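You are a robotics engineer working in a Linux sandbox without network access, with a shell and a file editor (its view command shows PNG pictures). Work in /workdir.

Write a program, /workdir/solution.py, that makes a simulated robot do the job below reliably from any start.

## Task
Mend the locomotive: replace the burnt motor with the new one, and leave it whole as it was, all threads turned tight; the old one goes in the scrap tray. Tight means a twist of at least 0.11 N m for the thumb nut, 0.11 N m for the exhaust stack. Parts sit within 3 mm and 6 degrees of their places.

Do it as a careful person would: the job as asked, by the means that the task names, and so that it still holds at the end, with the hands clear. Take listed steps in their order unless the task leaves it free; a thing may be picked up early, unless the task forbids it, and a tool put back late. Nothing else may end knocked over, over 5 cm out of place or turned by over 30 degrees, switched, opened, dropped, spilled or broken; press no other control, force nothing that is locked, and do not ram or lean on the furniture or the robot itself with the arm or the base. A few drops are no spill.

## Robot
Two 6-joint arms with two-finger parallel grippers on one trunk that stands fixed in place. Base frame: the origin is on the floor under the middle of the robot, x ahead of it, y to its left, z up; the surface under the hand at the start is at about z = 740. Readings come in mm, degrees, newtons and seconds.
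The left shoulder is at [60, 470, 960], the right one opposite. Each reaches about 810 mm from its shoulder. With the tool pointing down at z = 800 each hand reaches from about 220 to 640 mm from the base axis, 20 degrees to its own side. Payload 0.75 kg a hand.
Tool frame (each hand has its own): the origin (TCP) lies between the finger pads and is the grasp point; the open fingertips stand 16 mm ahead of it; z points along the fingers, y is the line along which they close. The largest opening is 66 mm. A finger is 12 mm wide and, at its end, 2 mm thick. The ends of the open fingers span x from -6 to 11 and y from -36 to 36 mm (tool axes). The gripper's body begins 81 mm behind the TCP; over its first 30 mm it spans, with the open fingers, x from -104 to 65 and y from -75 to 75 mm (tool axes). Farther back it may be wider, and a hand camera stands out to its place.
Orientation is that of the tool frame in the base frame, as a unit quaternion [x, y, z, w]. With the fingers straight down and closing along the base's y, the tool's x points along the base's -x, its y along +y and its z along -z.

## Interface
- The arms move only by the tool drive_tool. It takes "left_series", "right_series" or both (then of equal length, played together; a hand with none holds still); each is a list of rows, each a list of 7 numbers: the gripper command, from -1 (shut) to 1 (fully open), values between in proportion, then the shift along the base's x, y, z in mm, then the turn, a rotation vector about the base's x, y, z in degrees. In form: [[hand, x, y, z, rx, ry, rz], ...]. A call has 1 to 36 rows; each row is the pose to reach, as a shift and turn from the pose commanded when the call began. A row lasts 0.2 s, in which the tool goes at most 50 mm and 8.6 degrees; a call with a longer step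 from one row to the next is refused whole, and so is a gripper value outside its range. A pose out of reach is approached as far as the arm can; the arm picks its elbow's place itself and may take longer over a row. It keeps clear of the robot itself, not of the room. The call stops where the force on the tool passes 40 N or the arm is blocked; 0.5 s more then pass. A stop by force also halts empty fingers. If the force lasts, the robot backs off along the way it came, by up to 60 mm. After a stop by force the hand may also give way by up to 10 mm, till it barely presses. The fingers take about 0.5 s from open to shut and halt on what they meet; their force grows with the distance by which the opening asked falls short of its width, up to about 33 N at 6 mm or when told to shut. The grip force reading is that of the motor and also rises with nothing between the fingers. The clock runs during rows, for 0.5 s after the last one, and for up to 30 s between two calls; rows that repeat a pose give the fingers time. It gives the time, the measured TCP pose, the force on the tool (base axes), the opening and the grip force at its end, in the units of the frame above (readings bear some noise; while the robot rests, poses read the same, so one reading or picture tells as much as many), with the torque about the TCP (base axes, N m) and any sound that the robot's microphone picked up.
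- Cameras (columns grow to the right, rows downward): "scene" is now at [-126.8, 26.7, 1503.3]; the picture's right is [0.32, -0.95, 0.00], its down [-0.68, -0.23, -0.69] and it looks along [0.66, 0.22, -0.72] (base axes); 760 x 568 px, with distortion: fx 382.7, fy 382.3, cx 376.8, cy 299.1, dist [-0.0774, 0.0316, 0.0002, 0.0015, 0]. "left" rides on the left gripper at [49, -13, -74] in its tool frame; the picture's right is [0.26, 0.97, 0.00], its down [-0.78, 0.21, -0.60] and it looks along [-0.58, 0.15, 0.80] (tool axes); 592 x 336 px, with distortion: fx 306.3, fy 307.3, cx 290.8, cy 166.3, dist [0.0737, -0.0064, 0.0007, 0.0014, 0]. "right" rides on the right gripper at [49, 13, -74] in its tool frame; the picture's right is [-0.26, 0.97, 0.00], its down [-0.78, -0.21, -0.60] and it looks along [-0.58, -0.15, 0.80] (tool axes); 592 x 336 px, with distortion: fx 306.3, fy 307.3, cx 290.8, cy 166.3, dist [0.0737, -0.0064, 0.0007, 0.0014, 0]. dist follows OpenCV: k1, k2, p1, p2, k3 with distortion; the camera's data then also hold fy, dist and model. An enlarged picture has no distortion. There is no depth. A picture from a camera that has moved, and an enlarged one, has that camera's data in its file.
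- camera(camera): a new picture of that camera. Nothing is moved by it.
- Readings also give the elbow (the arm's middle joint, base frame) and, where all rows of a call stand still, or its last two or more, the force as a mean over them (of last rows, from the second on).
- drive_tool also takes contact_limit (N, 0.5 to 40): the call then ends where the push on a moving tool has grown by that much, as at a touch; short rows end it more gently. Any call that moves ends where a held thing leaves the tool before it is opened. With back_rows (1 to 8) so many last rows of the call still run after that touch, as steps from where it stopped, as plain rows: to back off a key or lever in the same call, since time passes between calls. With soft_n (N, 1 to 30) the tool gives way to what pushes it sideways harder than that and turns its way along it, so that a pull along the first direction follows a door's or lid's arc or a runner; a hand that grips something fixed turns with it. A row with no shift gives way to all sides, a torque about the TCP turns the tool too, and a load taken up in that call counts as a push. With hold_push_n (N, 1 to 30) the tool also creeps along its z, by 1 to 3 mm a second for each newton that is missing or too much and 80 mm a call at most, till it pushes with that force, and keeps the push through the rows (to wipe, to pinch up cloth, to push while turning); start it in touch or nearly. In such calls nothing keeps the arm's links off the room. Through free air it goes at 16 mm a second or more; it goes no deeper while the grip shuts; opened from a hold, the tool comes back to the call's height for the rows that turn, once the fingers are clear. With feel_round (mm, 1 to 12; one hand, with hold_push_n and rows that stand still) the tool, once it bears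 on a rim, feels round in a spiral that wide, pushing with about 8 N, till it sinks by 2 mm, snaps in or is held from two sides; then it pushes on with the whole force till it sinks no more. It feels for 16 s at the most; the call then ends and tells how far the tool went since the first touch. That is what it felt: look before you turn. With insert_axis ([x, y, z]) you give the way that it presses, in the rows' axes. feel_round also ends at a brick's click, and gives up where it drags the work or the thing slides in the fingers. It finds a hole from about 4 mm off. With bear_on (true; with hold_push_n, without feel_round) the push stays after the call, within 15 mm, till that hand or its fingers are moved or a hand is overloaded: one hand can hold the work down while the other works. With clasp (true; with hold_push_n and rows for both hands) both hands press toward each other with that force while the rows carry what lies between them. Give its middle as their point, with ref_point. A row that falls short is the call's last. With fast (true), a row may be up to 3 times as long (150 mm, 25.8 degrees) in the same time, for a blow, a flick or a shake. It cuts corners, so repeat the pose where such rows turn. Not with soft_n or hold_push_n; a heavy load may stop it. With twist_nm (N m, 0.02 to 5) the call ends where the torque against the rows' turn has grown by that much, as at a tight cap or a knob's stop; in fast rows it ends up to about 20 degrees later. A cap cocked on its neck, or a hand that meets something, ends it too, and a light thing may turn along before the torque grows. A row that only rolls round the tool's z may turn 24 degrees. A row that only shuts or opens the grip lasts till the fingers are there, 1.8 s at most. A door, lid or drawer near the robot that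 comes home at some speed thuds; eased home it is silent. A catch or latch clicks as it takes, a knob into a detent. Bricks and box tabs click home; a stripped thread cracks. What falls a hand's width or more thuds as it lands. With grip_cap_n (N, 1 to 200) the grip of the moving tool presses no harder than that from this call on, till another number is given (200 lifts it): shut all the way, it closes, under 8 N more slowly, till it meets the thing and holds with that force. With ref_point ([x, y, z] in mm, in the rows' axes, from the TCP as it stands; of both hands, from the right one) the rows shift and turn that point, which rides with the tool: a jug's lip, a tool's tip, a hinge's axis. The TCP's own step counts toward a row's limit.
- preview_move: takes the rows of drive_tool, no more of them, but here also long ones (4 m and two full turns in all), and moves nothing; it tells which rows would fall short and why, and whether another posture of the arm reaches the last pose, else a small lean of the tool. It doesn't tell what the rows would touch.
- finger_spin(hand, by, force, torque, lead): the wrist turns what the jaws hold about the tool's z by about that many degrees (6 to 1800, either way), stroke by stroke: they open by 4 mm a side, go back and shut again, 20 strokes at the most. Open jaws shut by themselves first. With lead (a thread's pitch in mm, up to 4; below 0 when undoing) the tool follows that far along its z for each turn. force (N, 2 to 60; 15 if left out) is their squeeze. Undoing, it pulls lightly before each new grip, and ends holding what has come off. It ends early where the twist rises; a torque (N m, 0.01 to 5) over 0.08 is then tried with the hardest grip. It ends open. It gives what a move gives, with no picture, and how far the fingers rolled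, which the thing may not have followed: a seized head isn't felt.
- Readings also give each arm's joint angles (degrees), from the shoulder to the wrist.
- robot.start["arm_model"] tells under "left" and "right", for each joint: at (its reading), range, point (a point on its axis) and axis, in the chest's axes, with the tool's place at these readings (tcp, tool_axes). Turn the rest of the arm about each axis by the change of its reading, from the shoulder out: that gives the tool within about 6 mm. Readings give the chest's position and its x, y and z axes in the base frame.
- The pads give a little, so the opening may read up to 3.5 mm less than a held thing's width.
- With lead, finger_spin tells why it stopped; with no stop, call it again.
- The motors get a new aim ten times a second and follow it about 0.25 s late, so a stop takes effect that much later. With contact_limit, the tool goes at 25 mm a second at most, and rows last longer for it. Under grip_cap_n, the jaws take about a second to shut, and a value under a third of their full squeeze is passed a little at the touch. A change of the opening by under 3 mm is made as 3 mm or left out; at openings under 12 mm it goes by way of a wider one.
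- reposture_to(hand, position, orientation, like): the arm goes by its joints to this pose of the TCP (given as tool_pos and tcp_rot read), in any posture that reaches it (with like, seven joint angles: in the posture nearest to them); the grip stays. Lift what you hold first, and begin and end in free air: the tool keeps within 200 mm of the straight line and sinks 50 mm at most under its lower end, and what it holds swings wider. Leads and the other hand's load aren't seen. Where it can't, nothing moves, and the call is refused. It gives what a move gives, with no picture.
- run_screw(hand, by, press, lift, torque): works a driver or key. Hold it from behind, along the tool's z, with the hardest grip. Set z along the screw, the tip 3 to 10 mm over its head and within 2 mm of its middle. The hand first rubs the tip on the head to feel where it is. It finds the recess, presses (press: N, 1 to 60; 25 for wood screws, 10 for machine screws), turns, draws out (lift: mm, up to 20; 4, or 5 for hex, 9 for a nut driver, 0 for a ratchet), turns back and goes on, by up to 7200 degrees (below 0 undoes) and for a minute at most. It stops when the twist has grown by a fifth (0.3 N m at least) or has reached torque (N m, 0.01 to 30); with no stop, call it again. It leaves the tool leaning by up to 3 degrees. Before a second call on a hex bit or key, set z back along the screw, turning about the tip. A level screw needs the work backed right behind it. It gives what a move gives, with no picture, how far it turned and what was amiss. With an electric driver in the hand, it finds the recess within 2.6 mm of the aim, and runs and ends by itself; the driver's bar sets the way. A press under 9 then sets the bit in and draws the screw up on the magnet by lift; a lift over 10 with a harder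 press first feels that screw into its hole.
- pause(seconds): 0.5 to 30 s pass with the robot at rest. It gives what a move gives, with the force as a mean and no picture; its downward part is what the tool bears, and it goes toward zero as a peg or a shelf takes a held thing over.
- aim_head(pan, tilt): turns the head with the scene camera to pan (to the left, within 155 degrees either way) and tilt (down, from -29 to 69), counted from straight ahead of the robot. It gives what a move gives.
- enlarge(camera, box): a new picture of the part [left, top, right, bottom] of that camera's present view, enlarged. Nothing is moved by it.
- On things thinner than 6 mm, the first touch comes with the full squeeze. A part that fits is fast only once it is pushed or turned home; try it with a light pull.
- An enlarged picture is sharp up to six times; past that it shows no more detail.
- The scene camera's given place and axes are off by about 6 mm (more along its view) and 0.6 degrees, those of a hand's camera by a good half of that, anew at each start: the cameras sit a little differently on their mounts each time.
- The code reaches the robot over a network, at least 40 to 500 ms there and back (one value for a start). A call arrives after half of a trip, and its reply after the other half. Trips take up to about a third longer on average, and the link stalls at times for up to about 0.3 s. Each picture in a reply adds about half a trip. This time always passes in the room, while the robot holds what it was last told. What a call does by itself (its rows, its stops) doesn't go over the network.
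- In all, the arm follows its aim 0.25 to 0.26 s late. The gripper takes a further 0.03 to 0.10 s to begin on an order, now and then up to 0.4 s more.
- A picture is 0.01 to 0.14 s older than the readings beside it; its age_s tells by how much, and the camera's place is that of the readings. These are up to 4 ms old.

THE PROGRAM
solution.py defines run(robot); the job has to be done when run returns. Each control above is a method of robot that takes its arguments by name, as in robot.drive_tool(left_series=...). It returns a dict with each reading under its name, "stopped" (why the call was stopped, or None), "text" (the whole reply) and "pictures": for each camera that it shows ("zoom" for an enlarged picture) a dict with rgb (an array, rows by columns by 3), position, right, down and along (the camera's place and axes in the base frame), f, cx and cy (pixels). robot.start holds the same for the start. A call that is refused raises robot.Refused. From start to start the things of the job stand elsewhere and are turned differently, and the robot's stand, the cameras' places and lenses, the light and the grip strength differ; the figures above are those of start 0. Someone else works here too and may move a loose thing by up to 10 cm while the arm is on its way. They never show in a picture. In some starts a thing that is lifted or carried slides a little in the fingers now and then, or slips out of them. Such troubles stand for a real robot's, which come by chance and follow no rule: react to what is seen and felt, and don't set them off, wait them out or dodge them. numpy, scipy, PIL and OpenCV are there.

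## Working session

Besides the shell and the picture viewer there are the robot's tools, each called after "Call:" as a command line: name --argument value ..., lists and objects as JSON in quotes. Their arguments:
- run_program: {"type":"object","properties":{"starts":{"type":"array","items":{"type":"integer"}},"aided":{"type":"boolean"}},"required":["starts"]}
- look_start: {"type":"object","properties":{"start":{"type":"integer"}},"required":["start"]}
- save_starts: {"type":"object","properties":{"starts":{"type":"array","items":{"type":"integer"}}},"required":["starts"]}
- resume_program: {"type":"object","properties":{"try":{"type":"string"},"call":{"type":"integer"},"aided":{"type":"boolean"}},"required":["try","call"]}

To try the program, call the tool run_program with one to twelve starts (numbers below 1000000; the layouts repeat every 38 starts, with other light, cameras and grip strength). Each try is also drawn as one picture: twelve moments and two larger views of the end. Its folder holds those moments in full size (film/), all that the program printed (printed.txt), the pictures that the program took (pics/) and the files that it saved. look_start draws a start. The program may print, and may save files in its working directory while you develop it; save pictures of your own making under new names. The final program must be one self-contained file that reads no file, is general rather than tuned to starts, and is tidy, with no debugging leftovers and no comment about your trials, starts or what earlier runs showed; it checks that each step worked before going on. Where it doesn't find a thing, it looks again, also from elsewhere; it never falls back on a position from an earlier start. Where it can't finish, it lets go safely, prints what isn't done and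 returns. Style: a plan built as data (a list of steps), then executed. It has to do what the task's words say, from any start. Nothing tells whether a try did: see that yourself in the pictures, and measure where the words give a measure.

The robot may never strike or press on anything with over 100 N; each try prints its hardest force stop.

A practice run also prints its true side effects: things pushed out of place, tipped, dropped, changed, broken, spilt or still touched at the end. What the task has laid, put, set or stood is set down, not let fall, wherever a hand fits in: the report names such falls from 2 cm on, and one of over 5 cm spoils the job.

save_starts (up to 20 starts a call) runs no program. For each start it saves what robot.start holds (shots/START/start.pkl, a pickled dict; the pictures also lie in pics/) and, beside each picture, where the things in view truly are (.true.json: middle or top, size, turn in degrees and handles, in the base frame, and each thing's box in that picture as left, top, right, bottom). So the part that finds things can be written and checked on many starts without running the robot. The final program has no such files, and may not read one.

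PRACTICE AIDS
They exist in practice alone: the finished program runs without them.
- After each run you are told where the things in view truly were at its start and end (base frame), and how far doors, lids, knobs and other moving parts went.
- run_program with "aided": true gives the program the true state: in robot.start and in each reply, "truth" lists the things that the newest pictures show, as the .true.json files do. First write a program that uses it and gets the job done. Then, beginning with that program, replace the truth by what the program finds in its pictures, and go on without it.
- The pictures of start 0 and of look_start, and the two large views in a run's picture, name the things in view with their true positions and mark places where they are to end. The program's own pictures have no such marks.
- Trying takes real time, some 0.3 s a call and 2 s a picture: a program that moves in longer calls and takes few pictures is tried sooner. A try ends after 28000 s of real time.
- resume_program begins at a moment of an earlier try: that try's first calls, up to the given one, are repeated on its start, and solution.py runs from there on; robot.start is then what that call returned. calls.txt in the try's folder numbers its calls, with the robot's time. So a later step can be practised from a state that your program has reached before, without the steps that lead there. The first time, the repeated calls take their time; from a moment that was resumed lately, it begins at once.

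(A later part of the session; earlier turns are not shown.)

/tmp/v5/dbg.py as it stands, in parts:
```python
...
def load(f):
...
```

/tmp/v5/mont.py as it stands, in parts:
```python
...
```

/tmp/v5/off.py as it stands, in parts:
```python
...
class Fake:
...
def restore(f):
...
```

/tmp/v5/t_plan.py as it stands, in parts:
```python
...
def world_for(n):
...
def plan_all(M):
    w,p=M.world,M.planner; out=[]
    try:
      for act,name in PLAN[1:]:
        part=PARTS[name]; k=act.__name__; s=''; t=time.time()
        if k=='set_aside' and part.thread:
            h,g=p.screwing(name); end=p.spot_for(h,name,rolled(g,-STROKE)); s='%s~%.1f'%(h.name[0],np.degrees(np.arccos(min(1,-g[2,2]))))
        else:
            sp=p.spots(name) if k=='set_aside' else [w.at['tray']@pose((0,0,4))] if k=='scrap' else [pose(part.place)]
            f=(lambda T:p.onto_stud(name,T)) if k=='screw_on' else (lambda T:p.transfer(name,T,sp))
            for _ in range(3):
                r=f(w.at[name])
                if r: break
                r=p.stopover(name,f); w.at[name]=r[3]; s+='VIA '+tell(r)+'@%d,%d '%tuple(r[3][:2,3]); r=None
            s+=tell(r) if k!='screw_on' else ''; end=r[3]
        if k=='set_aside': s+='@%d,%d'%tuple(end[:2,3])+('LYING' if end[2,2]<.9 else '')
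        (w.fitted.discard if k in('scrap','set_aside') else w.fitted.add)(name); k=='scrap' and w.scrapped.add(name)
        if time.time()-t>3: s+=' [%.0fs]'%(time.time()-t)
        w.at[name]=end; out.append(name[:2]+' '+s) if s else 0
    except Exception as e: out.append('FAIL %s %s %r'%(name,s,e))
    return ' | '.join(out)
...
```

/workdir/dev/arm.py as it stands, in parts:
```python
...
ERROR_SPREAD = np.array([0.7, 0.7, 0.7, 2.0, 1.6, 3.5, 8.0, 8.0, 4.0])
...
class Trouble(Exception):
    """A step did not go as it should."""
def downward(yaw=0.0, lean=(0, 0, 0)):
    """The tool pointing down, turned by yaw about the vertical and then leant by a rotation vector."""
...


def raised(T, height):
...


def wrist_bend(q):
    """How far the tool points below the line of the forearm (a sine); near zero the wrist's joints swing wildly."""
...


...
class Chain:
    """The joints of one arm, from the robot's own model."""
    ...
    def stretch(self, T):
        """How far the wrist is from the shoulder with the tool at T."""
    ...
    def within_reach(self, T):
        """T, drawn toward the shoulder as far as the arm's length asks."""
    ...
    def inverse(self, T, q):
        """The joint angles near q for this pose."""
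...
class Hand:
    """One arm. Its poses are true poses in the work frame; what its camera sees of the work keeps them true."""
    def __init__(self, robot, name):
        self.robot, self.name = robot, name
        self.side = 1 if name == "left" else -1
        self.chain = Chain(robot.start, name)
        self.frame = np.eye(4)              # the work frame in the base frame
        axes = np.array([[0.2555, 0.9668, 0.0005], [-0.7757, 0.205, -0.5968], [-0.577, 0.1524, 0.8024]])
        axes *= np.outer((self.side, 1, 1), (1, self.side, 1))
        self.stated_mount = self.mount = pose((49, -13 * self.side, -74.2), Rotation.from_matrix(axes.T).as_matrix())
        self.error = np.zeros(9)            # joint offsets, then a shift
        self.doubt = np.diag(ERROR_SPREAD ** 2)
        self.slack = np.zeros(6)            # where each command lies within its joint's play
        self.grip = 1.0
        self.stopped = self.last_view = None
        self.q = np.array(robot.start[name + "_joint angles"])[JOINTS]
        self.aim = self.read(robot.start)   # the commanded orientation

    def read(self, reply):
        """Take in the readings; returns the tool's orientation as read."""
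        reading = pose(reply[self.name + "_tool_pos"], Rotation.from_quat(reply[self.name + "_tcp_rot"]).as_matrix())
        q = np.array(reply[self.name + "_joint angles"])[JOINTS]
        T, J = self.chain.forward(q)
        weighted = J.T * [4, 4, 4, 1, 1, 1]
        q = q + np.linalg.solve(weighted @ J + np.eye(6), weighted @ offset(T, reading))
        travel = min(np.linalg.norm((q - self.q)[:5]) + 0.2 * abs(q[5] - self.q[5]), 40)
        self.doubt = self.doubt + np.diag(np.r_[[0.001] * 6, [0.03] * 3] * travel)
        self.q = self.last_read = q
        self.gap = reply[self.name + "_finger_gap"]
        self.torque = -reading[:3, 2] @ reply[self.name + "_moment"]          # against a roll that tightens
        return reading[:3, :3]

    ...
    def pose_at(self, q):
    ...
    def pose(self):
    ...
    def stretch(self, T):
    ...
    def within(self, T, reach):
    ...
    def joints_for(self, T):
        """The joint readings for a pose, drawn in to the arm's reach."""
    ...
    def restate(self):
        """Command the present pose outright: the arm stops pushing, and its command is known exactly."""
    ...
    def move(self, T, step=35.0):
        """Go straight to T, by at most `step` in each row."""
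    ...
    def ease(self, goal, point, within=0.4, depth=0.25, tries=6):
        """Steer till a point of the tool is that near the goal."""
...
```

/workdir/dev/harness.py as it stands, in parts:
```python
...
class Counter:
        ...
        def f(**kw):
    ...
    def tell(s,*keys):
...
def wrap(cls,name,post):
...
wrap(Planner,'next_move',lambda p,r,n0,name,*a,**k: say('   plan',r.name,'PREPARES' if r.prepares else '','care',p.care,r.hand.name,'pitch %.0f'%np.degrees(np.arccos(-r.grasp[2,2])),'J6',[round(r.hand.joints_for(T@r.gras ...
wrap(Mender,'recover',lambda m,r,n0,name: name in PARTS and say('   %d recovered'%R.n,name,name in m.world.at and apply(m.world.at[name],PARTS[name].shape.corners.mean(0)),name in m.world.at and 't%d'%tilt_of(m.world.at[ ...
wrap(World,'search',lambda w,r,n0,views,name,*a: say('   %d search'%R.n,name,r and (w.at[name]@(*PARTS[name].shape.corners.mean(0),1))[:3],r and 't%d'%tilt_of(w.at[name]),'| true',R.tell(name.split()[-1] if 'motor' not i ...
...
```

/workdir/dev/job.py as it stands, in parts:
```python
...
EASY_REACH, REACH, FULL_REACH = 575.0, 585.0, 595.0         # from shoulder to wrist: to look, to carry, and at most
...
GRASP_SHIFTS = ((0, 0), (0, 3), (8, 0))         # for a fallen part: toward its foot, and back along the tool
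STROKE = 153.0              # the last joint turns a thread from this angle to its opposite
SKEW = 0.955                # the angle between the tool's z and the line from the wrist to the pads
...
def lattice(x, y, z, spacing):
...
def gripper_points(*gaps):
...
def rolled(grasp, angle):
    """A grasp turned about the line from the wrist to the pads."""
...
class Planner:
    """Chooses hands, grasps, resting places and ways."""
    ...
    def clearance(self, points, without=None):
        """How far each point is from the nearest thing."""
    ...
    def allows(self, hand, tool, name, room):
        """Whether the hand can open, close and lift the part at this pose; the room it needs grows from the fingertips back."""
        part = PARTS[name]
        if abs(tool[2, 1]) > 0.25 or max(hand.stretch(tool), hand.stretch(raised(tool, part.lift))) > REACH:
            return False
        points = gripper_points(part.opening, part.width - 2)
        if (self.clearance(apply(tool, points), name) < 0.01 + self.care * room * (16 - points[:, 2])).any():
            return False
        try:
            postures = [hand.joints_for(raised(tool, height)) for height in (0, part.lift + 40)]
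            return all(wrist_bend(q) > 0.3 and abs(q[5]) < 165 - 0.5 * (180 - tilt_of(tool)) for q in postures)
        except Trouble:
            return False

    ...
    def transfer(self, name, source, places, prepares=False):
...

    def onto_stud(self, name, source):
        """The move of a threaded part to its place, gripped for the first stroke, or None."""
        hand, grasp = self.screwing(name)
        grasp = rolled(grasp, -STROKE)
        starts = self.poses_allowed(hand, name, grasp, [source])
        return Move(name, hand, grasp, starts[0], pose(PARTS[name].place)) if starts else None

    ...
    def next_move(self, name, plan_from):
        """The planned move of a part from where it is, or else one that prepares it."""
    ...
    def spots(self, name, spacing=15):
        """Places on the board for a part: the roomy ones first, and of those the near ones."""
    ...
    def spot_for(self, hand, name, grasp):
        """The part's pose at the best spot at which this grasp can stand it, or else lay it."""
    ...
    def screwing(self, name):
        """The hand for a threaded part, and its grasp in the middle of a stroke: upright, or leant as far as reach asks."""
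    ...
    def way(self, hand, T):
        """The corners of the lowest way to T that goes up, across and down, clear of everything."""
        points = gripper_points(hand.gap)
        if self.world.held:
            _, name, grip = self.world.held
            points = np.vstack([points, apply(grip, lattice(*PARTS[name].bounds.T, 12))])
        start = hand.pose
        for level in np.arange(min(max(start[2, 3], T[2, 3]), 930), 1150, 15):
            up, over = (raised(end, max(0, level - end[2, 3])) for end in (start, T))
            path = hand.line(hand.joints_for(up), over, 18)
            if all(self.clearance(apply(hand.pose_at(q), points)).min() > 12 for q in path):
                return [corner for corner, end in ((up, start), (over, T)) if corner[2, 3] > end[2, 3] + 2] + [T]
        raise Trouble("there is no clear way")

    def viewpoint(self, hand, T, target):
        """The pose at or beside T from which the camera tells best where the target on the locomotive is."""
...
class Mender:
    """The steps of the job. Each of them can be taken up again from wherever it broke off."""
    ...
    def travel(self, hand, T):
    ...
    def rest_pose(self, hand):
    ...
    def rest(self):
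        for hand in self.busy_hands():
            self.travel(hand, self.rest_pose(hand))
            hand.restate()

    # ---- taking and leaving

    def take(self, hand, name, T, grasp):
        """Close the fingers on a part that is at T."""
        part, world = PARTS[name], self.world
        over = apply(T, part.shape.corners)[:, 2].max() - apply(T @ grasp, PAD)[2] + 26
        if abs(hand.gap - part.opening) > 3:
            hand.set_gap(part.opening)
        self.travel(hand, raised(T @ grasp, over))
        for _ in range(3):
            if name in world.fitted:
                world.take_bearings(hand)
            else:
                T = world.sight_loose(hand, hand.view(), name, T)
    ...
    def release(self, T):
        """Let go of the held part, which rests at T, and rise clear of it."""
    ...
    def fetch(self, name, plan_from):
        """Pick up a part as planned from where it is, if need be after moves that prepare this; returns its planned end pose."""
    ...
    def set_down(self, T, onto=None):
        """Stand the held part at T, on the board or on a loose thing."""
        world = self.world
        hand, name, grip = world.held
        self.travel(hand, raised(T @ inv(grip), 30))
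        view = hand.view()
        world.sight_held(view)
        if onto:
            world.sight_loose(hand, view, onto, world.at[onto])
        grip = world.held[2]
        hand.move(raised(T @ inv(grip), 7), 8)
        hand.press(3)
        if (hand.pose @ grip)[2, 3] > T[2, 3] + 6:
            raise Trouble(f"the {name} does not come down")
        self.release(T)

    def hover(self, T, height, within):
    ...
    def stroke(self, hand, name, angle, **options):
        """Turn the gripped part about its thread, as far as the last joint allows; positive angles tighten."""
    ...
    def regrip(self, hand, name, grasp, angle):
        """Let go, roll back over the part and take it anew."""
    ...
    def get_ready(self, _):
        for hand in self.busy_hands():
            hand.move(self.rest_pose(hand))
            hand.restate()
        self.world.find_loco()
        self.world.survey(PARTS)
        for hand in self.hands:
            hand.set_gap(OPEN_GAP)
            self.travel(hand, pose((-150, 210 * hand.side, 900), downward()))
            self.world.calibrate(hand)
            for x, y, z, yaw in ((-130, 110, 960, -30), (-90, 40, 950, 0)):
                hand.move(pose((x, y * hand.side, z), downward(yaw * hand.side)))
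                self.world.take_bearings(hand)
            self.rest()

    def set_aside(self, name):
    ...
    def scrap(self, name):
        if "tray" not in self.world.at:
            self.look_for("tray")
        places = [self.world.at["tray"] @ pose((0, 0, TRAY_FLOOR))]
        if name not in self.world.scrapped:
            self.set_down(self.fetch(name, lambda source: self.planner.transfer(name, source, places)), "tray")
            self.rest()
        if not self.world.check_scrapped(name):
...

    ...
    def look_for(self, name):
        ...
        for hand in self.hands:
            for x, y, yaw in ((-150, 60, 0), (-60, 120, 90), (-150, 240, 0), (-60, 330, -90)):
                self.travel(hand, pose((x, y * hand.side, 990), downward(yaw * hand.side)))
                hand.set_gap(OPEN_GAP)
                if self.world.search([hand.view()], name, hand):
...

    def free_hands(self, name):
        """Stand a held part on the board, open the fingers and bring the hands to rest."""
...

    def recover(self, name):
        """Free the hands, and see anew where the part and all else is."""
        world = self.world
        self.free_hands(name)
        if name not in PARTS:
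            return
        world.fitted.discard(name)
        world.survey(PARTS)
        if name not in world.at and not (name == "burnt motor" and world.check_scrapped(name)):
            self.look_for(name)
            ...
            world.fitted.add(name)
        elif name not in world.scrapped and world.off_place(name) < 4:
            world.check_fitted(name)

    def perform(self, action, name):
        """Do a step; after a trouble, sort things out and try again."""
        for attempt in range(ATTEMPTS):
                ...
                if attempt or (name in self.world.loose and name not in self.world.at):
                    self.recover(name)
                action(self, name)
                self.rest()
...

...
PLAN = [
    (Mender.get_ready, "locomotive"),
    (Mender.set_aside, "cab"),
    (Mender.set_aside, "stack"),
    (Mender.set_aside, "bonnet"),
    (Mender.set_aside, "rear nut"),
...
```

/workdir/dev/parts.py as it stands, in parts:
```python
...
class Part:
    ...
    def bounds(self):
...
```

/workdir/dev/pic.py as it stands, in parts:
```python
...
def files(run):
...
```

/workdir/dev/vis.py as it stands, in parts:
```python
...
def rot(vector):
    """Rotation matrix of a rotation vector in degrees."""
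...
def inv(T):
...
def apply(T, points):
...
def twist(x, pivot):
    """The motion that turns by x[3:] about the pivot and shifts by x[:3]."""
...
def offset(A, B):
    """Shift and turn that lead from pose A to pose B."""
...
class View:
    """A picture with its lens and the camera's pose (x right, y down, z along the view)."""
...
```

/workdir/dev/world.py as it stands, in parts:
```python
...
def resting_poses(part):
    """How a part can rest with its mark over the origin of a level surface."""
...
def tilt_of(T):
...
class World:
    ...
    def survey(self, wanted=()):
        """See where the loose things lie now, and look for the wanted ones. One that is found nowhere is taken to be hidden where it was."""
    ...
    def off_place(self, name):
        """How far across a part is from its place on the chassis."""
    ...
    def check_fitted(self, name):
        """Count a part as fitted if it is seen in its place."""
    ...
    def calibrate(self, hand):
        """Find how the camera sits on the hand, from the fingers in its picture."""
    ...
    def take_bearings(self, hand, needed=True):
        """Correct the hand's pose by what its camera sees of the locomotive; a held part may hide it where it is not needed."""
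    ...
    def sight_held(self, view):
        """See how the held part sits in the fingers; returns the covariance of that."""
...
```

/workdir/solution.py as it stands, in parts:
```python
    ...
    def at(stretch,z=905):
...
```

```bash
cd /workdir/dev && python - <<'EOF'
s=open('job.py').read()
def rep(a,b):
    global s
    assert s.count(a)==1,(a,s.count(a))
    s=s.replace(a,b)
rep('''            self.travel(hand, self.rest_pose(hand))
            hand.restate()

''','''            self.travel(hand, self.rest_pose(hand))
            hand.restate()

    def go_to_look(self, hand, x, y, z, yaw):
        """Bring a hand to a pose that is given for the left one, or as near to it as it gets with ease."""
        self.travel(hand, hand.within(pose((x, y * hand.side, z), downward(yaw * hand.side)), EASY_REACH))

    def orient(self, hand):
        """Learn a hand's errors anew, from two views of the locomotive."""
        hand.forget_errors()
        for look in ((-130, 110, 960, -30), (-90, 40, 950, 0)):
            self.go_to_look(hand, *look)
            self.world.take_bearings(hand)
        self.rest()

''')
rep('''            self.travel(hand, pose((-150, 210 * hand.side, 900), downward()))
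            self.world.calibrate(hand)
            for x, y, z, yaw in ((-130, 110, 960, -30), (-90, 40, 950, 0)):
                hand.move(pose((x, y * hand.side, z), downward(yaw * hand.side)))
                self.world.take_bearings(hand)
            self.rest()
''','''            self.go_to_look(hand, -150, 210, 900, 0)
            self.world.calibrate(hand)
            self.orient(hand)
''')
rep('''        hand.press(3)
        if (hand.pose @ grip)[2, 3] > T[2, 3] + 6:
            raise Trouble(f"the {name} does not come down")
        self.release(T)
''','''        for leeway in (6, 15):      # a part that has slid in the fingers touches down early
            hand.press(3)
            if (hand.pose @ grip)[2, 3] < T[2, 3] + leeway:
                return self.release(T)
        raise Trouble(f"the {name} does not come down")
''')
rep('''        places = [self.world.at["tray"] @ pose((0, 0, TRAY_FLOOR))]
        if name not in self.world.scrapped:
            self.set_down(self.fetch(name, lambda source: self.planner.transfer(name, source, places)), "tray")
''','''        if name not in self.world.scrapped:
            self.set_down(self.fetch(name, lambda source: self.planner.into_tray(name, source)), "tray")
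''')
rep('''    def onto_stud(self, name, source):
''','''    def into_tray(self, name, source):
        """The move of a part into the tray, standing or lying as it does now, or None."""
        floor = self.world.at["tray"] @ pose((0, 0, TRAY_FLOOR))
        return self.transfer(name, source, [floor @ T for T in resting_poses(PARTS[name]) if abs(tilt_of(T) - tilt_of(source)) < 45])

    def onto_stud(self, name, source):
''')
rep('''                self.travel(hand, pose((x, y * hand.side, 990), downward(yaw * hand.side)))
''','''                self.go_to_look(hand, x, y, 990, yaw)
''')
rep('''    def recover(self, name):
        """Free the hands, and see anew where the part and all else is."""
        world = self.world
        self.free_hands(name)
        if name not in PARTS:
            return
        world.fitted.discard(name)
        world.survey(PARTS)
''','''    def recover(self, name, thoroughly):
        """Free the hands, and see anew where the part and all else is; to be thorough, also where the hands are."""
        world = self.world
        self.free_hands(name)
        if name not in PARTS:
            return
        world.fitted.discard(name)
        world.survey(PARTS)
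''')
rep('''        elif name not in world.scrapped and world.off_place(name) < 4:
            world.check_fitted(name)
''','''        elif name not in world.scrapped and world.off_place(name) < 4:
            world.check_fitted(name)
        for hand in self.hands if thoroughly else ():
            self.orient(hand)
''')
rep('''                    self.recover(name)
''','''                    self.recover(name, attempt > 1)
''')
open('job.py','w').write(s)
s=open('arm.py').read()
rep('''        self.error = np.zeros(9)            # joint offsets, then a shift
        self.doubt = np.diag(ERROR_SPREAD ** 2)
''','''        self.forget_errors()
''')
rep('''    def read(self, reply):
''','''    def forget_errors(self):
        self.error = np.zeros(9)            # joint offsets, then a shift
        self.doubt = np.diag(ERROR_SPREAD ** 2)

    def read(self, reply):
''')
open('arm.py','w').write(s)
s=open('harness.py').read()
rep("wrap(Mender,'recover',lambda m,r,n0,name:","wrap(Mender,'recover',lambda m,r,n0,name,th:")
open('harness.py','w').write(s)
s=open('t_plan.py').read()
rep("f=(lambda T:p.onto_stud(name,T)) if k=='screw_on' else","f=(lambda T:p.onto_stud(name,T)) if k=='screw_on' else (lambda T:p.into_tray(name,T)) if k=='scrap' else")
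open('t_plan.py','w').write(s)
EOF
cat > t_dry.py <<'EOF'
"""offline: kinematic dry run of the whole job with an ideal arm and ideal vision"""
from t_plan import *
import traceback, job as J, arm as A
LOG=[]; ST={}
def note(k,v,tag,op=min):
    if k not in ST or op(ST[k][0],v)!=ST[k][0]: ST[k]=(v,tag)
def caller():
    return '/'.join([f.name for f in traceback.extract_stack() if f.filename.endswith('job.py') and f.name not in('perform',)][-2:])+':'+CUR[0][:2]
CUR=['']
def follow(h,path,**o):
    prev=h.q
    for q in path:
        if (q<h.chain.limits[0]+1).any() or (q>h.chain.limits[1]-1).any(): LOG.append('LIMIT %s %s'%(caller(),q.round()))
        note('bend',round(wrist_bend(q),2),caller()); note('J3',round(q[2]),caller())
        if np.abs(q-prev).max()>30: LOG.append('JUMP %s %s->%s'%(caller(),prev.round(),q.round()))
        prev=q
        pts=apply(h.pose_at(q),gripper_points(h.gap)); w=M.world
        c=M.planner.clearance(pts,w.held[1] if w.held else TARGET[0]).min()
        if c<=0: LOG.append('HIT %s'%caller())
    h.q=path[-1].copy(); h.stopped=None; return len(path)
TARGET=[None]
def steer(h,goal,point,depth=0):
    follow(h,[h.joints_for(pose(goal-apply(h.pose,point))@h.pose)])
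def set_gap(h,gap): h.grip=-1 if gap==0 else 0; h.gap=gap or PARTS[TARGET[0]].width
def press(h,f):
    w=M.world
    if 'set_down' in caller(): follow(h,h.line(h.q,raised(h.pose,-7)))
def view(h):
    note('viewJ3',round(h.q[2]),caller()); h.last_view=VIEWS[h.name]; return None
Hand.follow,Hand.steer,Hand.set_gap,Hand.press,Hand.view,Hand.restate=follow,steer,set_gap,press,view,lambda h:None
_take=Mender.take
def take(m,h,name,T,g): TARGET[0]=name; _take(m,h,name,T,g)
Mender.take=take
_line=Hand.line
def line(h,q,T,*a,**k):
    p=_line(h,q,T,*a,**k)
    if sys._getframe(1).f_code.co_name=='move' and len(p)>2 and np.allclose(np.diff(p,2,axis=0),0,atol=1e-9): LOG.append('joint-space %s'%caller())
    return p
Hand.line=line
W=World
W.find_loco=lambda w:None; W.survey=lambda w,*a:None; W.calibrate=lambda w,h:h.view(); W.take_bearings=lambda w,h,**k:h.view()
W.sight_loose=lambda w,h,v,n,T:T; W.sight_held=lambda w,v:None; W.sight_over_place=lambda w:w.held[0].view()
W.height_over_place=lambda w,h,n,g:(h.view(),10)[1]
def cf(w,n): w.fitted.add(n); return True
def cs(w,n): w.scrapped.add(n); return True
W.check_fitted,W.check_scrapped=cf,cs
def tighten(m,h,name,g):
    m.stroke(h,name,2*STROKE); m.undone[name]=0; m.regrip(h,name,g,-STROKE); return True
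Mender.tighten=tighten
_un=Mender.unscrew
def unscrew(m,h,name,g): m.undone[name]=PARTS[name].thread-300; _un(m,h,name,g)
Mender.unscrew=unscrew
_nm=Planner.next_move
def nm(p,name,f):
    r=_nm(p,name,f)
    if r.prepares or p.care<1: LOG.append('%s%s %s t%d>%d c%.1f'%('via ' if r.prepares else '',r.name[:2],tell(r),tilt_of(r.start),tilt_of(r.end),p.care))
    return r
Planner.next_move=nm
def tumble(rng,name):
    w,p,part=M.world,M.planner,PARTS[name]
    tl=rng.choice([t for t in part.tumbles if not (part.thread and t==180 and 'nut' in name)] or [0]); rests=[T for T in resting_poses(part) if abs(tilt_of(T)-abs(tl))<1]
    c=w.at[name][:2,3]
    for _ in range(999):
        T=pose((*(c+rng.uniform(-110,110,2)),752),rot((0,0,rng.uniform(0,30))))@rests[rng.integers(len(rests))]
        if -170<T[0,3]<105 and abs(T[1,3])<350 and p.clearance(apply(T,lattice(*part.bounds.T,8))*(1,1,0)+(0,0,765),name).min()>8: break
    w.at[name]=T; w.fitted.discard(name); LOG.append('TUMBLED %s t%d @%d,%d'%(name,tilt_of(T),*T[:2,3]))
def dry(n,seed=None,what=None):
    global M,VIEWS
    LOG.clear(); ST.clear(); M,C=world_for(n); t=time.time(); rng=np.random.default_rng(seed)
    VIEWS={k:View(M.hands[0].robot.start['pictures'][k]) for k in ('left','right')}
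    for h in M.hands: h.torque=0
    what=what or seed is not None and rng.choice(['rear nut','front nut','stack','new motor','new motor','burnt motor','cab','bonnet'])
    try:
        for k,(act,name) in enumerate(PLAN):
            CUR[0]=name
            if name==what and k>=7: tumble(rng,name)
            act(M,name); M.rest(); TARGET[0]=None
    except Exception as e: LOG.append('FAIL step %d %r %s'%(k,e,[f.name for f in traceback.extract_tb(e.__traceback__)][1:]))
    print(n,seed,C[:2],'%.0fs'%(time.time()-t),ST,list(dict.fromkeys(LOG)),flush=True)
if __name__=='__main__':
    for a in sys.argv[1:]:
        a=a.split(':'); dry(int(a[0]),int(a[1]) if len(a)>1 else None,a[2] if len(a)>2 else None)
EOF
export OMP_NUM_THREADS=1; (timeout 550 python t_dry.py 0 1 2 3 4 5 > /tmp/p1.txt 2>&1 &  timeout 550 python t_dry.py 6 8 9 11 20 23 26 29 > /tmp/p2.txt 2>&1; wait; cat /tmp/p1.txt /tmp/p2.txt | cut -c1-700)
```

```text
0 None [435. 105.] 15s {'bend': (0.59, 'fetch/take:bu'), 'J3': (24, 'rest/travel:re'), 'viewJ3': (36, 'grip_thread/take:st')} ['via bu l+26(106,145) t0>0 c1.0']
1 None [435.  55.] 11s {'bend': (0.6, 'set_aside/set_down:bo'), 'J3': (24, 'rest/travel:fr'), 'viewJ3': (37, 'grip_thread/take:st')} []
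2 None [435. -95.] 12s {'bend': (0.36, 'fetch/take:ne'), 'J3': (28, 'rest/travel:ba'), 'viewJ3': (45, 'seat/hover:ca')} []
3 None [485. -45.] 15s {'bend': (0.38, 'set_aside/set_down:ca'), 'J3': (25, 'take/travel:re'), 'viewJ3': (35, 'seat/hover:re')} []
4 None [435. -45.] 30s {'bend': (0.51, 'set_aside/set_down:ca'), 'J3': (24, 'take/travel:ne'), 'viewJ3': (37, 'put_on/seat:ca')} ['via ne l+78(129,151) t90>90 c1.0', 'via ne l-48(-23,-132) t90>0 c1.0']
5 None [385. -45.] 11s {'bend': (0.43, 'set_aside/set_down:fr'), 'J3': (41, 'rest/travel:ne'), 'viewJ3': (45, 'put_on/seat:ca')} []
6 None [435.   5.] 12s {'bend': (0.47, 'set_aside/set_down:bo'), 'J3': (28, 'rest/travel:ba'), 'viewJ3': (42, 'grip_thread/take:re')} []
8 None [385. -95.] 15s {'bend': (0.4, 'set_aside/set_down:st'), 'J3': (37, 'set_down/travel:ca'), 'viewJ3': (45, 'seat/hover:ca')} []
9 None [385.   5.] 16s {'bend': (0.52, 'set_aside/set_down:fr'), 'J3': (35, 'take/travel:bu'), 'viewJ3': (43, 'seat/hover:bo')} []
11 None [385.  55.] 11s {'bend': (0.45, 'set_aside/set_down:re'), 'J3': (38, 'set_down/travel:bo'), 'viewJ3': (46, 'grip_thread/take:fr')} []
20 None [485. -45.] 8s {'bend': (0.51, 'set_aside/set_down:bo'), 'J3': (24, 'take/travel:re'), 'viewJ3': (36, 'grip_thread/take:re')} ['FAIL step 8 Trouble("a pose is past a joint\'s limit") [\'put_on\', \'fetch\', \'take\', \'take\', \'travel\', \'way\', \'line\', \'line\', \'joints_for\']']
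23 None [435. -95.] 52s {'bend': (0.41, 'set_aside/set_down:ca'), 'J3': (28, 'rest/travel:ba'), 'viewJ3': (45, 'seat/hover:ca')} ['via ne l+90(-145,-92) t90>90 c1.0', 'via ne l-56(50,-136) t90>0 c1.0']
26 None [385. 105.] 17s {'bend': (0.6, 'set_aside/set_down:re'), 'J3': (24, 'set_down/travel:st'), 'viewJ3': (42, 'fetch/take:st')} []
29 None [485. 105.] 16s {'bend': (0.59, 'set_aside/set_down:bo'), 'J3': (25, 'take/travel:st'), 'viewJ3': (26, 'grip_thread/take:st')} ['via bu l+26(107,144) t0>0 c1.0']
```

```bash
cd /workdir/dev && export OMP_NUM_THREADS=1; cat > /tmp/d.py <<'EOF'
import sys; sys.path.insert(0,'/workdir/dev')
from t_dry import *
_jf=Hand.joints_for
def jf(h,T):
    try: return _jf(h,T)
    except Trouble as e:
        if any(f.name=='way' for f in traceback.extract_stack()):
            T2=h.chain.within_reach(h.frame@T); print(e,'from',h.q,'T',T,'q',h.chain.inverse(T2,h.q),h.chain.limits,h.stretch(T))
        raise
Hand.joints_for=jf
dry(20)
EOF
python /tmp/d.py; cat /workdir/shots/20/pics/000_scene.true.json | python -c "
import json,sys
d=json.load(sys.stdin)
for t in (d if isinstance(d,list) else d['things']): print(t.get('name'),t.get('centre'),t.get('tilt'))"
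```

```text
a pose is past a joint's limit from [ -6.31 -16.43 107.33  -0.    89.16  -6.37] T [[ -0.74   0.    -0.67 -42.71]
 [  0.     1.     0.   245.  ]
 [  0.67   0.    -0.74 930.  ]
 [  0.     0.     0.     1.  ]] q [ 27.63  56.37  33.28  22.78 126.73  35.28] [[-175. -104.    2. -175. -105. -175.]
 [ 175.   70.  178.  175.  126.  175.]] 594.7334923232611
20 None [485. -45.] 10s {'bend': (0.51, 'set_aside/set_down:bo'), 'J3': (24, 'take/travel:re'), 'viewJ3': (36, 'grip_thread/take:re')} ['FAIL step 8 Trouble("a pose is past a joint\'s limit") [\'put_on\', \'fetch\', \'take\', \'take\', \'travel\', \'way\', \'line\', \'line\', \'jf\', \'joints_for\']']
new motor [433.0, 200.0, 774.0] 0
engine bonnet [485.0, -73.0, 825.0] 0
locomotive cab [485.0, 23.0, 846.0] 0
exhaust stack [485.0, -131.0, 872.0] 0
scrap tray None None
locomotive chassis [485.0, -45.0, 814.0] 0
locomotive project board [450.0, -45.0, 760.0] 0
```

```bash
cd /workdir/dev && python - <<'EOF'
s=open('job.py').read()
def rep(a,b):
    global s
    assert s.count(a)==1,(a,s.count(a))
    s=s.replace(a,b)
rep('''            postures = [hand.joints_for(raised(tool, height)) for height in (0, part.lift + 40)]
''','''            postures = [hand.joints_for(raised(tool, height)) for height in (0, max(part.lift + 40, WAY_LEVEL - tool[2, 3]))]
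''')
rep('''STROKE = 153.0 ''','''WAY_LEVEL = 930.0           # the tool's height on its way to and from rest
STROKE = 153.0 ''')
rep('''        start = hand.pose
        for level in np.arange(min(max(start[2, 3], T[2, 3]), 930), 1150, 15):
            up, over = (raised(end, max(0, level - end[2, 3])) for end in (start, T))
            path = hand.line(hand.joints_for(up), over, 18)
            if all''','''        start = hand.pose
        usual = min(max(start[2, 3], T[2, 3]), WAY_LEVEL)
        for level in (*np.arange(usual, 1150, 15), *np.arange(usual - 15, 800, -15)):
            up, over = (raised(end, max(0, level - end[2, 3])) for end in (start, T))
            try:
                path = hand.line(hand.joints_for(up), over, 18)
            except Trouble:
                continue
            if all''')
rep('''"""The corners of the lowest way to T that goes up, across and down, clear of everything."""''','''"""The corners of a low way to T that goes up, across and down, clear of everything and within the joints' ranges."""''')
open('job.py','w').write(s)
EOF
export OMP_NUM_THREADS=1; (timeout 570 python t_dry.py 20 7 10 12 13 14 15 16 17 18 19 21 22 24 25 27 28 > /tmp/p1.txt 2>&1 &  timeout 570 python t_dry.py $(for i in $(seq 1 20); do echo $(( (i*7)%30 )):$i; done) > /tmp/p2.txt 2>&1; wait; cat /tmp/p1.txt /tmp/p2.txt | cut -c1-700)
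```

```text
20 None [485. -45.] 15s {'bend': (0.51, 'set_aside/set_down:bo'), 'J3': (24, 'take/travel:re'), 'viewJ3': (35, 'seat/hover:re')} []
7 None [435. -95.] 12s {'bend': (0.41, 'set_aside/set_down:ca'), 'J3': (28, 'rest/travel:ba'), 'viewJ3': (45, 'seat/hover:ca')} []
10 None [385. -45.] 11s {'bend': (0.43, 'set_aside/set_down:fr'), 'J3': (29, 'seat/travel:ne'), 'viewJ3': (45, 'put_on/seat:ca')} []
12 None [435.   5.] 10s {'bend': (0.46, 'set_aside/set_down:bo'), 'J3': (24, 'seat/travel:ne'), 'viewJ3': (42, 'grip_thread/take:re')} []
13 None [435.  55.] 11s {'bend': (0.44, 'set_aside/set_down:re'), 'J3': (25, 'set_down/travel:fr'), 'viewJ3': (37, 'grip_thread/take:st')} []
14 None [385. -95.] 15s {'bend': (0.4, 'set_aside/set_down:st'), 'J3': (37, 'set_down/travel:ca'), 'viewJ3': (45, 'seat/hover:ca')} []
15 None [385. -45.] 11s {'bend': (0.44, 'set_aside/set_down:fr'), 'J3': (29, 'seat/travel:ne'), 'viewJ3': (45, 'put_on/seat:ca')} []
16 None [385.  55.] 10s {'bend': (0.59, 'set_aside/set_down:re'), 'J3': (37, 'take/travel:bu'), 'viewJ3': (46, 'grip_thread/take:fr')} []
17 None [435. 105.] 14s {'bend': (0.59, 'fetch/take:bu'), 'J3': (24, 'rest/travel:re'), 'viewJ3': (36, 'grip_thread/take:st')} ['via bu l+26(106,145) t0>0 c1.0']
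18 None [435. -45.] 11s {'bend': (0.51, 'set_aside/set_down:ca'), 'J3': (34, 'take/travel:re'), 'viewJ3': (37, 'put_on/seat:ca')} []
19 None [385.  55.] 11s {'bend': (0.65, 'fetch/take:st'), 'J3': (38, 'set_down/travel:bo'), 'viewJ3': (46, 'grip_thread/take:fr')} []
21 None [385. -45.] 13s {'bend': (0.43, 'set_aside/set_down:fr'), 'J3': (40, 'rest/travel:ne'), 'viewJ3': (45, 'put_on/seat:ca')} []
22 None [385.  55.] 13s {'bend': (0.54, 'set_aside/set_down:re'), 'J3': (37, 'take/travel:bu'), 'viewJ3': (46, 'grip_thread/take:fr')} []
24 None [435. 105.] 13s {'bend': (0.42, 'set_aside/set_down:fr'), 'J3': (24, 'rest/travel:re'), 'viewJ3': (35, 'grip_thread/take:st')} ['via bu l+26(106,145) t0>0 c1.0']
25 None [435.   5.] 11s {'bend': (0.46, 'set_aside/set_down:bo'), 'J3': (29, 'take/travel:bu'), 'viewJ3': (42, 'grip_thread/take:re')} []
27 None [385. -45.] 11s {'bend': (0.43, 'set_aside/set_down:fr'), 'J3': (29, 'seat/travel:ne'), 'viewJ3': (45, 'put_on/seat:ca')} []
28 None [385.  55.] 11s {'bend': (0.55, 'set_aside/set_down:re'), 'J3': (37, 'take/travel:bu'), 'viewJ3': (46, 'grip_thread/take:fr')} []
7 1 [435. -95.] 71s {'bend': (0.33, 'fetch/set_down:ne'), 'J3': (28, 'rest/travel:ba'), 'viewJ3': (45, 'seat/hover:ca')} ['TUMBLED new motor t180 @31,244', 'via ne l-138(63,137) t180>90 c1.0', 'via ne l-48(40,-133) t90>0 c1.0']
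14 2 [385. -95.] 121s {'bend': (0.4, 'set_aside/set_down:st'), 'J3': (37, 'set_down/travel:ca'), 'viewJ3': (48, 'get_ready/orient:lo')} ['TUMBLED cab t89 @-98,-219', "FAIL step 14 Trouble('no hand has the room or the reach') ['put_on', 'fetch', 'nm', 'next_move', 'first_of']"]
21 3 [385. -45.] 16s {'bend': (0.34, 'fetch/set_down:ca'), 'J3': (40, 'rest/travel:ne'), 'viewJ3': (45, 'put_on/seat:ca')} ['TUMBLED cab t89 @-126,220', 'via ca l-42(30,-124) t89>0 c1.0']
28 4 [385.  55.] 7s {'bend': (0.55, 'set_aside/set_down:re'), 'J3': (38, 'set_down/travel:bo'), 'viewJ3': (46, 'grip_thread/take:fr')} ['TUMBLED burnt motor t180 @-71,67', 'via fr l+0(-30,-152) t0>0 c1.0', "FAIL step 7 Trouble('no hand has the room or the reach') ['scrap', 'fetch', 'nm', 'next_move', 'first_of']"]
5 5 [385. -45.] 6s {'bend': (0.43, 'set_aside/set_down:fr'), 'J3': (42, 'fetch/pick_up:ca'), 'viewJ3': (49, 'fetch/take:ca')} ['TUMBLED burnt motor t180 @104,73', "FAIL step 7 Trouble('no hand has the room or the reach') ['scrap', 'fetch', 'nm', 'next_move', 'first_of']"]
12 6 [435.   5.] 11s {'bend': (0.46, 'set_aside/set_down:bo'), 'J3': (28, 'rest/travel:ba'), 'viewJ3': (42, 'grip_thread/take:re')} ['TUMBLED new motor t180 @6,270', 'via ne l-138(20,-137) t180>90 c1.0', "FAIL step 8 Trouble('there is no clear way') ['put_on', 'fetch', 'take', 'take', 'travel', 'way']"]
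19 7 [385.  55.] 14s {'bend': (0.64, 'fetch/take:bo'), 'J3': (38, 'set_down/travel:bo'), 'viewJ3': (46, 'grip_thread/take:fr')} ['TUMBLED bonnet t0 @-88,-44']
26 8 [385. 105.] 8s {'bend': (0.6, 'set_aside/set_down:re'), 'J3': (24, 'set_down/travel:st'), 'viewJ3': (43, 'set_aside/set_down:st')} ['TUMBLED burnt motor t90 @72,18', 'via ba l+0(117,94) t0>0 c1.0', "FAIL step 7 Trouble('no hand has the room or the reach') ['scrap', 'fetch', 'nm', 'next_move', 'first_of']"]
3 9 [485. -45.] 37s {'bend': (0.36, 'fetch/set_down:ne'), 'J3': (25, 'take/travel:re'), 'viewJ3': (35, 'seat/hover:re')} ['TUMBLED new motor t180 @24,239', 'via ne l-138(63,-126) t180>90 c1.0', 'via ne l-48(-46,136) t90>0 c1.0']
10 10 [385. -45.] 12s {'bend': (0.34, 'fetch/set_down:ca'), 'J3': (29, 'seat/travel:ne'), 'viewJ3': (45, 'put_on/seat:ca')} ['TUMBLED cab t89 @-90,203', 'via ca l-42(35,-124) t89>0 c1.0']
17 11 [435. 105.] 15s {'bend': (0.43, 'fetch/set_down:fr'), 'J3': (24, 'rest/travel:re'), 'viewJ3': (36, 'grip_thread/take:st')} ['via bu l+26(106,145) t0>0 c1.0', 'TUMBLED front nut t42 @-88,-114', 'via fr r+26(101,116) t42>0 c1.0']
24 12 [435. 105.] 9s {'bend': (0.42, 'set_aside/set_down:fr'), 'J3': (24, 'rest/travel:re'), 'viewJ3': (35, 'grip_thread/take:st')} ['via bu l+26(106,145) t0>0 c1.0', 'TUMBLED new motor t90 @51,243', "FAIL step 8 Trouble('no hand has the room or the reach') ['put_on', 'fetch', 'nm', 'next_move', 'first_of']"]
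1 13 [435.  55.] 11s {'bend': (0.6, 'set_aside/set_down:bo'), 'J3': (24, 'rest/travel:fr'), 'viewJ3': (37, 'grip_thread/take:st')} ['TUMBLED bonnet t0 @-141,-37']
8 14 [385. -95.] 195s {'bend': (0.21, 'set_down/travel:fr'), 'J3': (35, 'rest/travel:fr'), 'viewJ3': (44, 'fetch/set_down:fr')} ['TUMBLED front nut t90 @-72,-303', 'via ca r+0(34,54) t0>0 c1.0', 'via st r+0(3,122) t0>0 c1.0', 'via fr r+90(51,-67) t90>90 c1.0', 'via fr r-42(11,-48) t90>0 c1.0', "FAIL step 10 Trouble('no hand has the room or the reach') ['screw_on', 'fetch', 'nm', 'next_move', 'first_of']"]
15 15 [385. -45.] 9s {'bend': (0.44, 'set_aside/set_down:fr'), 'J3': (29, 'seat/travel:ne'), 'viewJ3': (48, 'fetch/take:ca')} ['TUMBLED bonnet t0 @-128,-25', "FAIL step 12 Trouble('no hand has the room or the reach') ['put_on', 'fetch', 'nm', 'next_move', 'first_of']"]
```

```bash
cd /workdir/dev && export OMP_NUM_THREADS=1; cat > /tmp/b2.py <<'EOF'
import sys,json,re; sys.path.insert(0,'/workdir/dev')
from off import *
from pic import files
from dbg import load
run='/workdir/runs/054_start26'; F=files(run); M=restore('/workdir/runs/055_start26/s2.pkl'); h=M.hands[0]; w=M.world; ims=[]
w.at.pop('bonnet'); w.fitted.discard('bonnet')
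for n in (227,233,239):
    v=load(F[n]); raw=v.pose@inv(h.stated_mount); h.q=h.chain.inverse(raw,np.array([0,30,80,0,70,140.])); v.pose=h.pose@h.mount; h.gap=51
    grip=inv(pose((0,0,42),downward(90 if h.pose[1,0]<0 else -90))@pose(-PAD)); w.held=(h,'bonnet',grip); t=time.time()
    d=w.sight_held(v); print(n,offset(grip,w.held[2]),np.sqrt(np.diag(d)),'%.1fs'%(time.time()-t))
EOF
python /tmp/b2.py; (timeout 500 python t_dry.py $(for i in $(seq 21 32); do echo "$(( (i*7)%30 )):$i:new_motor"; done) > /tmp/p1.txt 2>&1 ) ; head -3 /tmp/p1.txt | cut -c1-300
```

```text
227 [ 1.1   0.36 15.67 -0.24  1.09 -0.01] [0.33 0.94 1.33 0.45 0.76 0.26] 0.5s
233 [ 0.44  0.55 15.59 -0.45  0.44 -0.02] [0.33 0.93 1.32 0.43 0.72 0.25] 0.5s
239 [-0.7   0.9  15.38 -0.81 -0.72  0.  ] [0.32 0.89 1.34 0.45 0.72 0.25] 0.5s
27 21 [385. -45.] 10s {'bend': (0.43, 'set_aside/set_down:fr'), 'J3': (29, 'seat/travel:ne'), 'viewJ3': (45, 'put_on/seat:ca')} []
4 22 [435. -45.] 23s {'bend': (0.51, 'set_aside/set_down:ca'), 'J3': (24, 'take/travel:ne'), 'viewJ3': (37, 'put_on/seat:ca')} ['via ne l+78(129,151) t90>90 c1.0', 'via ne l-48(-23,-132) t90>0 c1.0']
11 23 [385.  55.] 9s {'bend': (0.45, 'set_aside/set_down:re'), 'J3': (38, 'set_down/travel:bo'), 'viewJ3': (46, 'grip_thread/take:fr')} []
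```

```bash
cd /workdir/dev && export OMP_NUM_THREADS=1; cat > t_fall.py <<'EOF'
"""offline: dry run of one step after its part has fallen: t_fall.py SEED N name[,name] [tilt]"""
import t_dry as D
from t_dry import *
def upto(M,k):
    w,p=M.world,M.planner
    for act,name in PLAN[1:k]:
        a=act.__name__; part=PARTS[name]
        if a=='set_aside':
            if part.thread: h,g=p.screwing(name); end=p.spot_for(h,name,rolled(g,-STROKE))
            else: sp=p.spots(name); end=p.next_move(name,lambda T:p.transfer(name,T,sp)).end
            w.fitted.discard(name)
        elif a=='scrap': end=w.at['tray']@pose((0,0,4)); w.fitted.discard(name); w.scrapped.add(name)
        else: end=pose(part.place); w.fitted.add(name)
        w.at[name]=end
def one(seed,names,tilt=None):
    rng=np.random.default_rng(seed); n=rng.integers(30); name=rng.choice(names); part=PARTS[name]
    M,C=world_for(n); D.M=M; D.VIEWS={k:View(M.hands[0].robot.start['pictures'][k]) for k in ('left','right')}
    for h in M.hands: h.torque=0; h.last_view=D.VIEWS[h.name]
    k=[i for i,(a,x) in enumerate(PLAN) if x==name][-1]; upto(M,k); LOG.clear(); ST.clear(); CUR[0]=name
    keep=part.tumbles
    if tilt is not None: part.tumbles=(tilt,)
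    tumble(rng,name); part.tumbles=keep; t=time.time(); ok='ok  '
    try: PLAN[k][0](M,name); M.rest()
    except Exception as e: ok='FAIL'; LOG.append('%r %s'%(e,[f.name for f in traceback.extract_tb(e.__traceback__)][-3:]))
    print(ok,seed,n,C[:2],'%.0fs'%(time.time()-t),list(dict.fromkeys(LOG)),flush=True); return M
if __name__=='__main__':
    for s in range(int(sys.argv[1]),int(sys.argv[1])+int(sys.argv[2])): one(s,sys.argv[3].replace('_',' ').split(','),int(sys.argv[4]) if len(sys.argv)>4 else None)
EOF
(timeout 420 python t_fall.py 0 20 new_motor 90 > /tmp/p1.txt 2>&1 & timeout 420 python t_fall.py 100 20 new_motor 90 > /tmp/p2.txt 2>&1; wait; cat /tmp/p1.txt /tmp/p2.txt | cut -c1-330)
```

```text
ok   0 25 [435.   5.] 7s ['TUMBLED new motor t90 @-49,275', 'via ne l-48(11,136) t90>0 c1.0']
ok   1 14 [385. -95.] 30s ['TUMBLED new motor t90 @-47,192', 'via ne l+90(-12,-128) t90>90 c1.0', 'via ne l-48(30,-135) t90>0 c1.0']
ok   2 25 [435.   5.] 11s ['TUMBLED new motor t90 @-118,202', 'via ne l-102(146,-65) t90>90 c1.0', 'via ne l-56(-23,-127) t90>0 c1.0']
ok   3 24 [435. 105.] 153s ['TUMBLED new motor t90 @-78,128', 'via ne l+56(-132,-43) t90>90 c1.0', 'via ne l-56(135,-95) t90>0 c1.0', 'via ne r+0(24,-10) t0>0 c1.0']
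ok   4 21 [385. -45.] 19s ['TUMBLED new motor t90 @10,258', 'via ne l-90(28,123) t90>90 c1.0', 'via ne l-48(61,-135) t90>0 c1.0']
ok   5 20 [485. -45.] 50s ['TUMBLED new motor t90 @9,290', 'via ne l+90(128,-142) t90>90 c1.0', 'via ne l-48(27,-130) t90>0 c1.0']
ok   100 23 [435. -95.] 42s ['TUMBLED new motor t90 @85,277', 'via ne l+102(-149,-117) t90>90 c1.0', 'via ne l-48(31,-133) t90>0 c1.0']
ok   101 9 [385.   5.] 27s ['TUMBLED new motor t90 @-84,137', 'via ne l-90(-159,75) t90>90 c1.0', 'via ne l-48(35,134) t90>0 c1.0']
```

```bash
cd /workdir/dev && export OMP_NUM_THREADS=1; cat > /tmp/pr.py <<'EOF'
import sys; sys.path.insert(0,'/workdir/dev')
from t_fall import *
import cProfile,pstats
P=cProfile.Profile(); P.runcall(one,5,['new motor'],90)
pstats.Stats(P).sort_stats('cumtime').print_stats(22)
print(len(gripper_points(40,22)))
EOF
(timeout 300 python t_fall.py 6 1 new_motor 90 > /tmp/p1.txt 2>&1 &) ; python /tmp/pr.py | cut -c1-150; cat /tmp/p1.txt
```

```text
ok   5 20 [485. -45.] 51s ['TUMBLED new motor t90 @9,290', 'via ne l+90(128,-142) t90>90 c1.0', 'via ne l-48(27,-130) t90>0 c1.0']
         43025434 function calls (42963737 primitive calls) in 51.975 seconds

   Ordered by: cumulative time
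   List reduced from 468 to 22 due to restriction <22>

   ncalls  tottime  percall  cumtime  percall filename:lineno(function)
        1    0.000    0.000   51.975   51.975 /workdir/dev/t_fall.py:15(one)
        1    0.000    0.000   50.881   50.881 /workdir/dev/job.py:508(put_on)
        1    0.000    0.000   50.221   50.221 /workdir/dev/job.py:333(fetch)
        9    0.000    0.000   49.486    5.498 /workdir/dev/job.py:163(first_of)
     1042    0.060    0.000   49.411    0.047 /workdir/dev/job.py:85(poses_allowed)
        6    0.000    0.000   48.914    8.152 /workdir/dev/t_dry.py:54(nm)
        6    0.000    0.000   48.881    8.147 /workdir/dev/job.py:172(next_move)
      307    0.014    0.000   46.779    0.152 /workdir/dev/job.py:97(grasps)
       26    0.001    0.000   46.644    1.794 /workdir/dev/job.py:108(deliver)
        2    0.000    0.000   46.005   23.002 /workdir/dev/job.py:131(stopover)
       23    0.000    0.000   45.562    1.981 /workdir/dev/job.py:115(transfer)
       19    0.000    0.000   45.185    2.378 /workdir/dev/job.py:510(<lambda>)
     6660    1.341    0.000   42.533    0.006 /workdir/dev/arm.py:76(inverse)
       18    0.000    0.000   42.528    2.363 /workdir/dev/job.py:138(<genexpr>)
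     6160    0.141    0.000   42.160    0.007 /workdir/dev/arm.py:160(joints_for)
    10299    0.129    0.000   37.620    0.004 /workdir/dev/job.py:71(allows)
    77728    3.958    0.000   27.228    0.000 /workdir/dev/arm.py:57(forward)
    77055    0.368    0.000   11.980    0.000 /workdir/dev/vis.py:41(offset)
233544/171861    0.131    0.000   11.597    0.000 {built-in method builtins.sorted}
     1735    0.008    0.000   11.498    0.007 /workdir/dev/job.py:94(<lambda>)
    77055    2.953    0.000   10.446    0.000 /workdir/dev/vis.py:15(rotvec)
   466898    2.245    0.000    9.049    0.000 /workdir/dev/vis.py:35(twist)


1912
```

```bash
cd /workdir/dev && export OMP_NUM_THREADS=1; cat /tmp/p1.txt; cat > /tmp/g.py <<'EOF'
import sys; sys.path.insert(0,'/workdir/dev')
from off import *
np.set_printoptions(precision=3,suppress=True)
for n in (11,4):
  for side in ('left','right'):
    c=Chain(Fake(n).start,side); T=np.eye(4); q=np.zeros(6)
    print(side,c.zero,c.length)
    for axis,point,angle in zip(c.axes,c.points,q-c.zero):
        print('  ',apply(T,point),T[:3,:3]@axis); T=T@twist(np.r_[0,0,0,axis*angle],point)
    print(T@c.tool, c.wrist)
EOF
python /tmp/g.py
```

```text
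left [ 49.27   1.36  79.75   0.04 100.13  49.11] 605.8536623365433
   [ 60.2 470.  912.1] [ 0.  0. -1.]
   [ 60.2 470.  960.1] [0. 1. 0.]
   [ 119.749  470.013 1260.098] [0. 1. 0.]
   [ 119.749  470.014 1460.048] [ 0.  0. -1.]
   [ 119.71   470.02  1560.101] [0. 1. 0.]
   [ 119.7    469.921 1664.825] [ 0.  0. -1.]
[[   1.       0.001   -0.001  119.607]
 [  -0.001    1.      -0.     470.008]
 [   0.001    0.       1.    1759.847]
 [   0.       0.       0.       1.   ]] [  -0.137   -0.021 -199.747]
right [54.13 27.03 62.    0.07 92.37 53.75] 605.895822346394
   [  60.2 -470.   912. ] [0. 0. 1.]
   [  60.2 -470.   960.1] [-0.  1.  0.]
   [ 119.777 -470.015 1260.15 ] [-0.  1. -0.]
   [ 119.861 -469.997 1460.068] [0. 0. 1.]
   [ 119.855 -469.97  1560.138] [-0.  1.  0.]
   [ 119.855 -469.983 1664.87 ] [ 0. -0.  1.]
[[   1.      -0.001   -0.001  119.804]
 [   0.001    1.      -0.    -470.081]
 [   0.001    0.       1.    1759.799]
 [   0.       0.       0.       1.   ]] [  -0.097    0.087 -199.661]
left [61.59 24.26 57.24  0.1  99.85 61.24] 605.805271244451
   [ 60.  469.9 912.1] [ 0.  0. -1.]
   [ 60.  469.9 960.2] [-0.  1.  0.]
   [ 119.6    469.901 1260.179] [-0.  1.  0.]
   [ 119.551  469.92  1460.11 ] [-0.  0. -1.]
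   [ 119.536  469.95  1560.142] [0. 1. 0.]
   [ 119.582  469.905 1664.872] [-0. -0. -1.]
[[   1.       0.001   -0.001  119.468]
 [  -0.001    1.      -0.     469.815]
 [   0.001    0.       1.    1759.896]
 [   0.       0.       0.       1.   ]] [  -0.104    0.072 -199.754]
right [49.34  0.92 81.52 -0.02 98.64 49.12] 605.8633248556229
   [  60.  -470.1  912.2] [0. 0. 1.]
   [  60.  -470.1  960.2] [0. 1. 0.]
   [ 119.511 -470.088 1260.194] [0. 1. 0.]
   [ 119.525 -470.099 1460.205] [0. 0. 1.]
   [ 119.483 -470.104 1560.218] [0. 1. 0.]
   [ 119.427 -470.131 1665.035] [ 0. -0.  1.]
[[   1.      -0.001   -0.001  119.391]
 [   0.001    1.       0.    -470.146]
 [   0.001   -0.       1.    1760.052]
 [   0.       0.       0.       1.   ]] [  -0.066   -0.011 -199.834]
```

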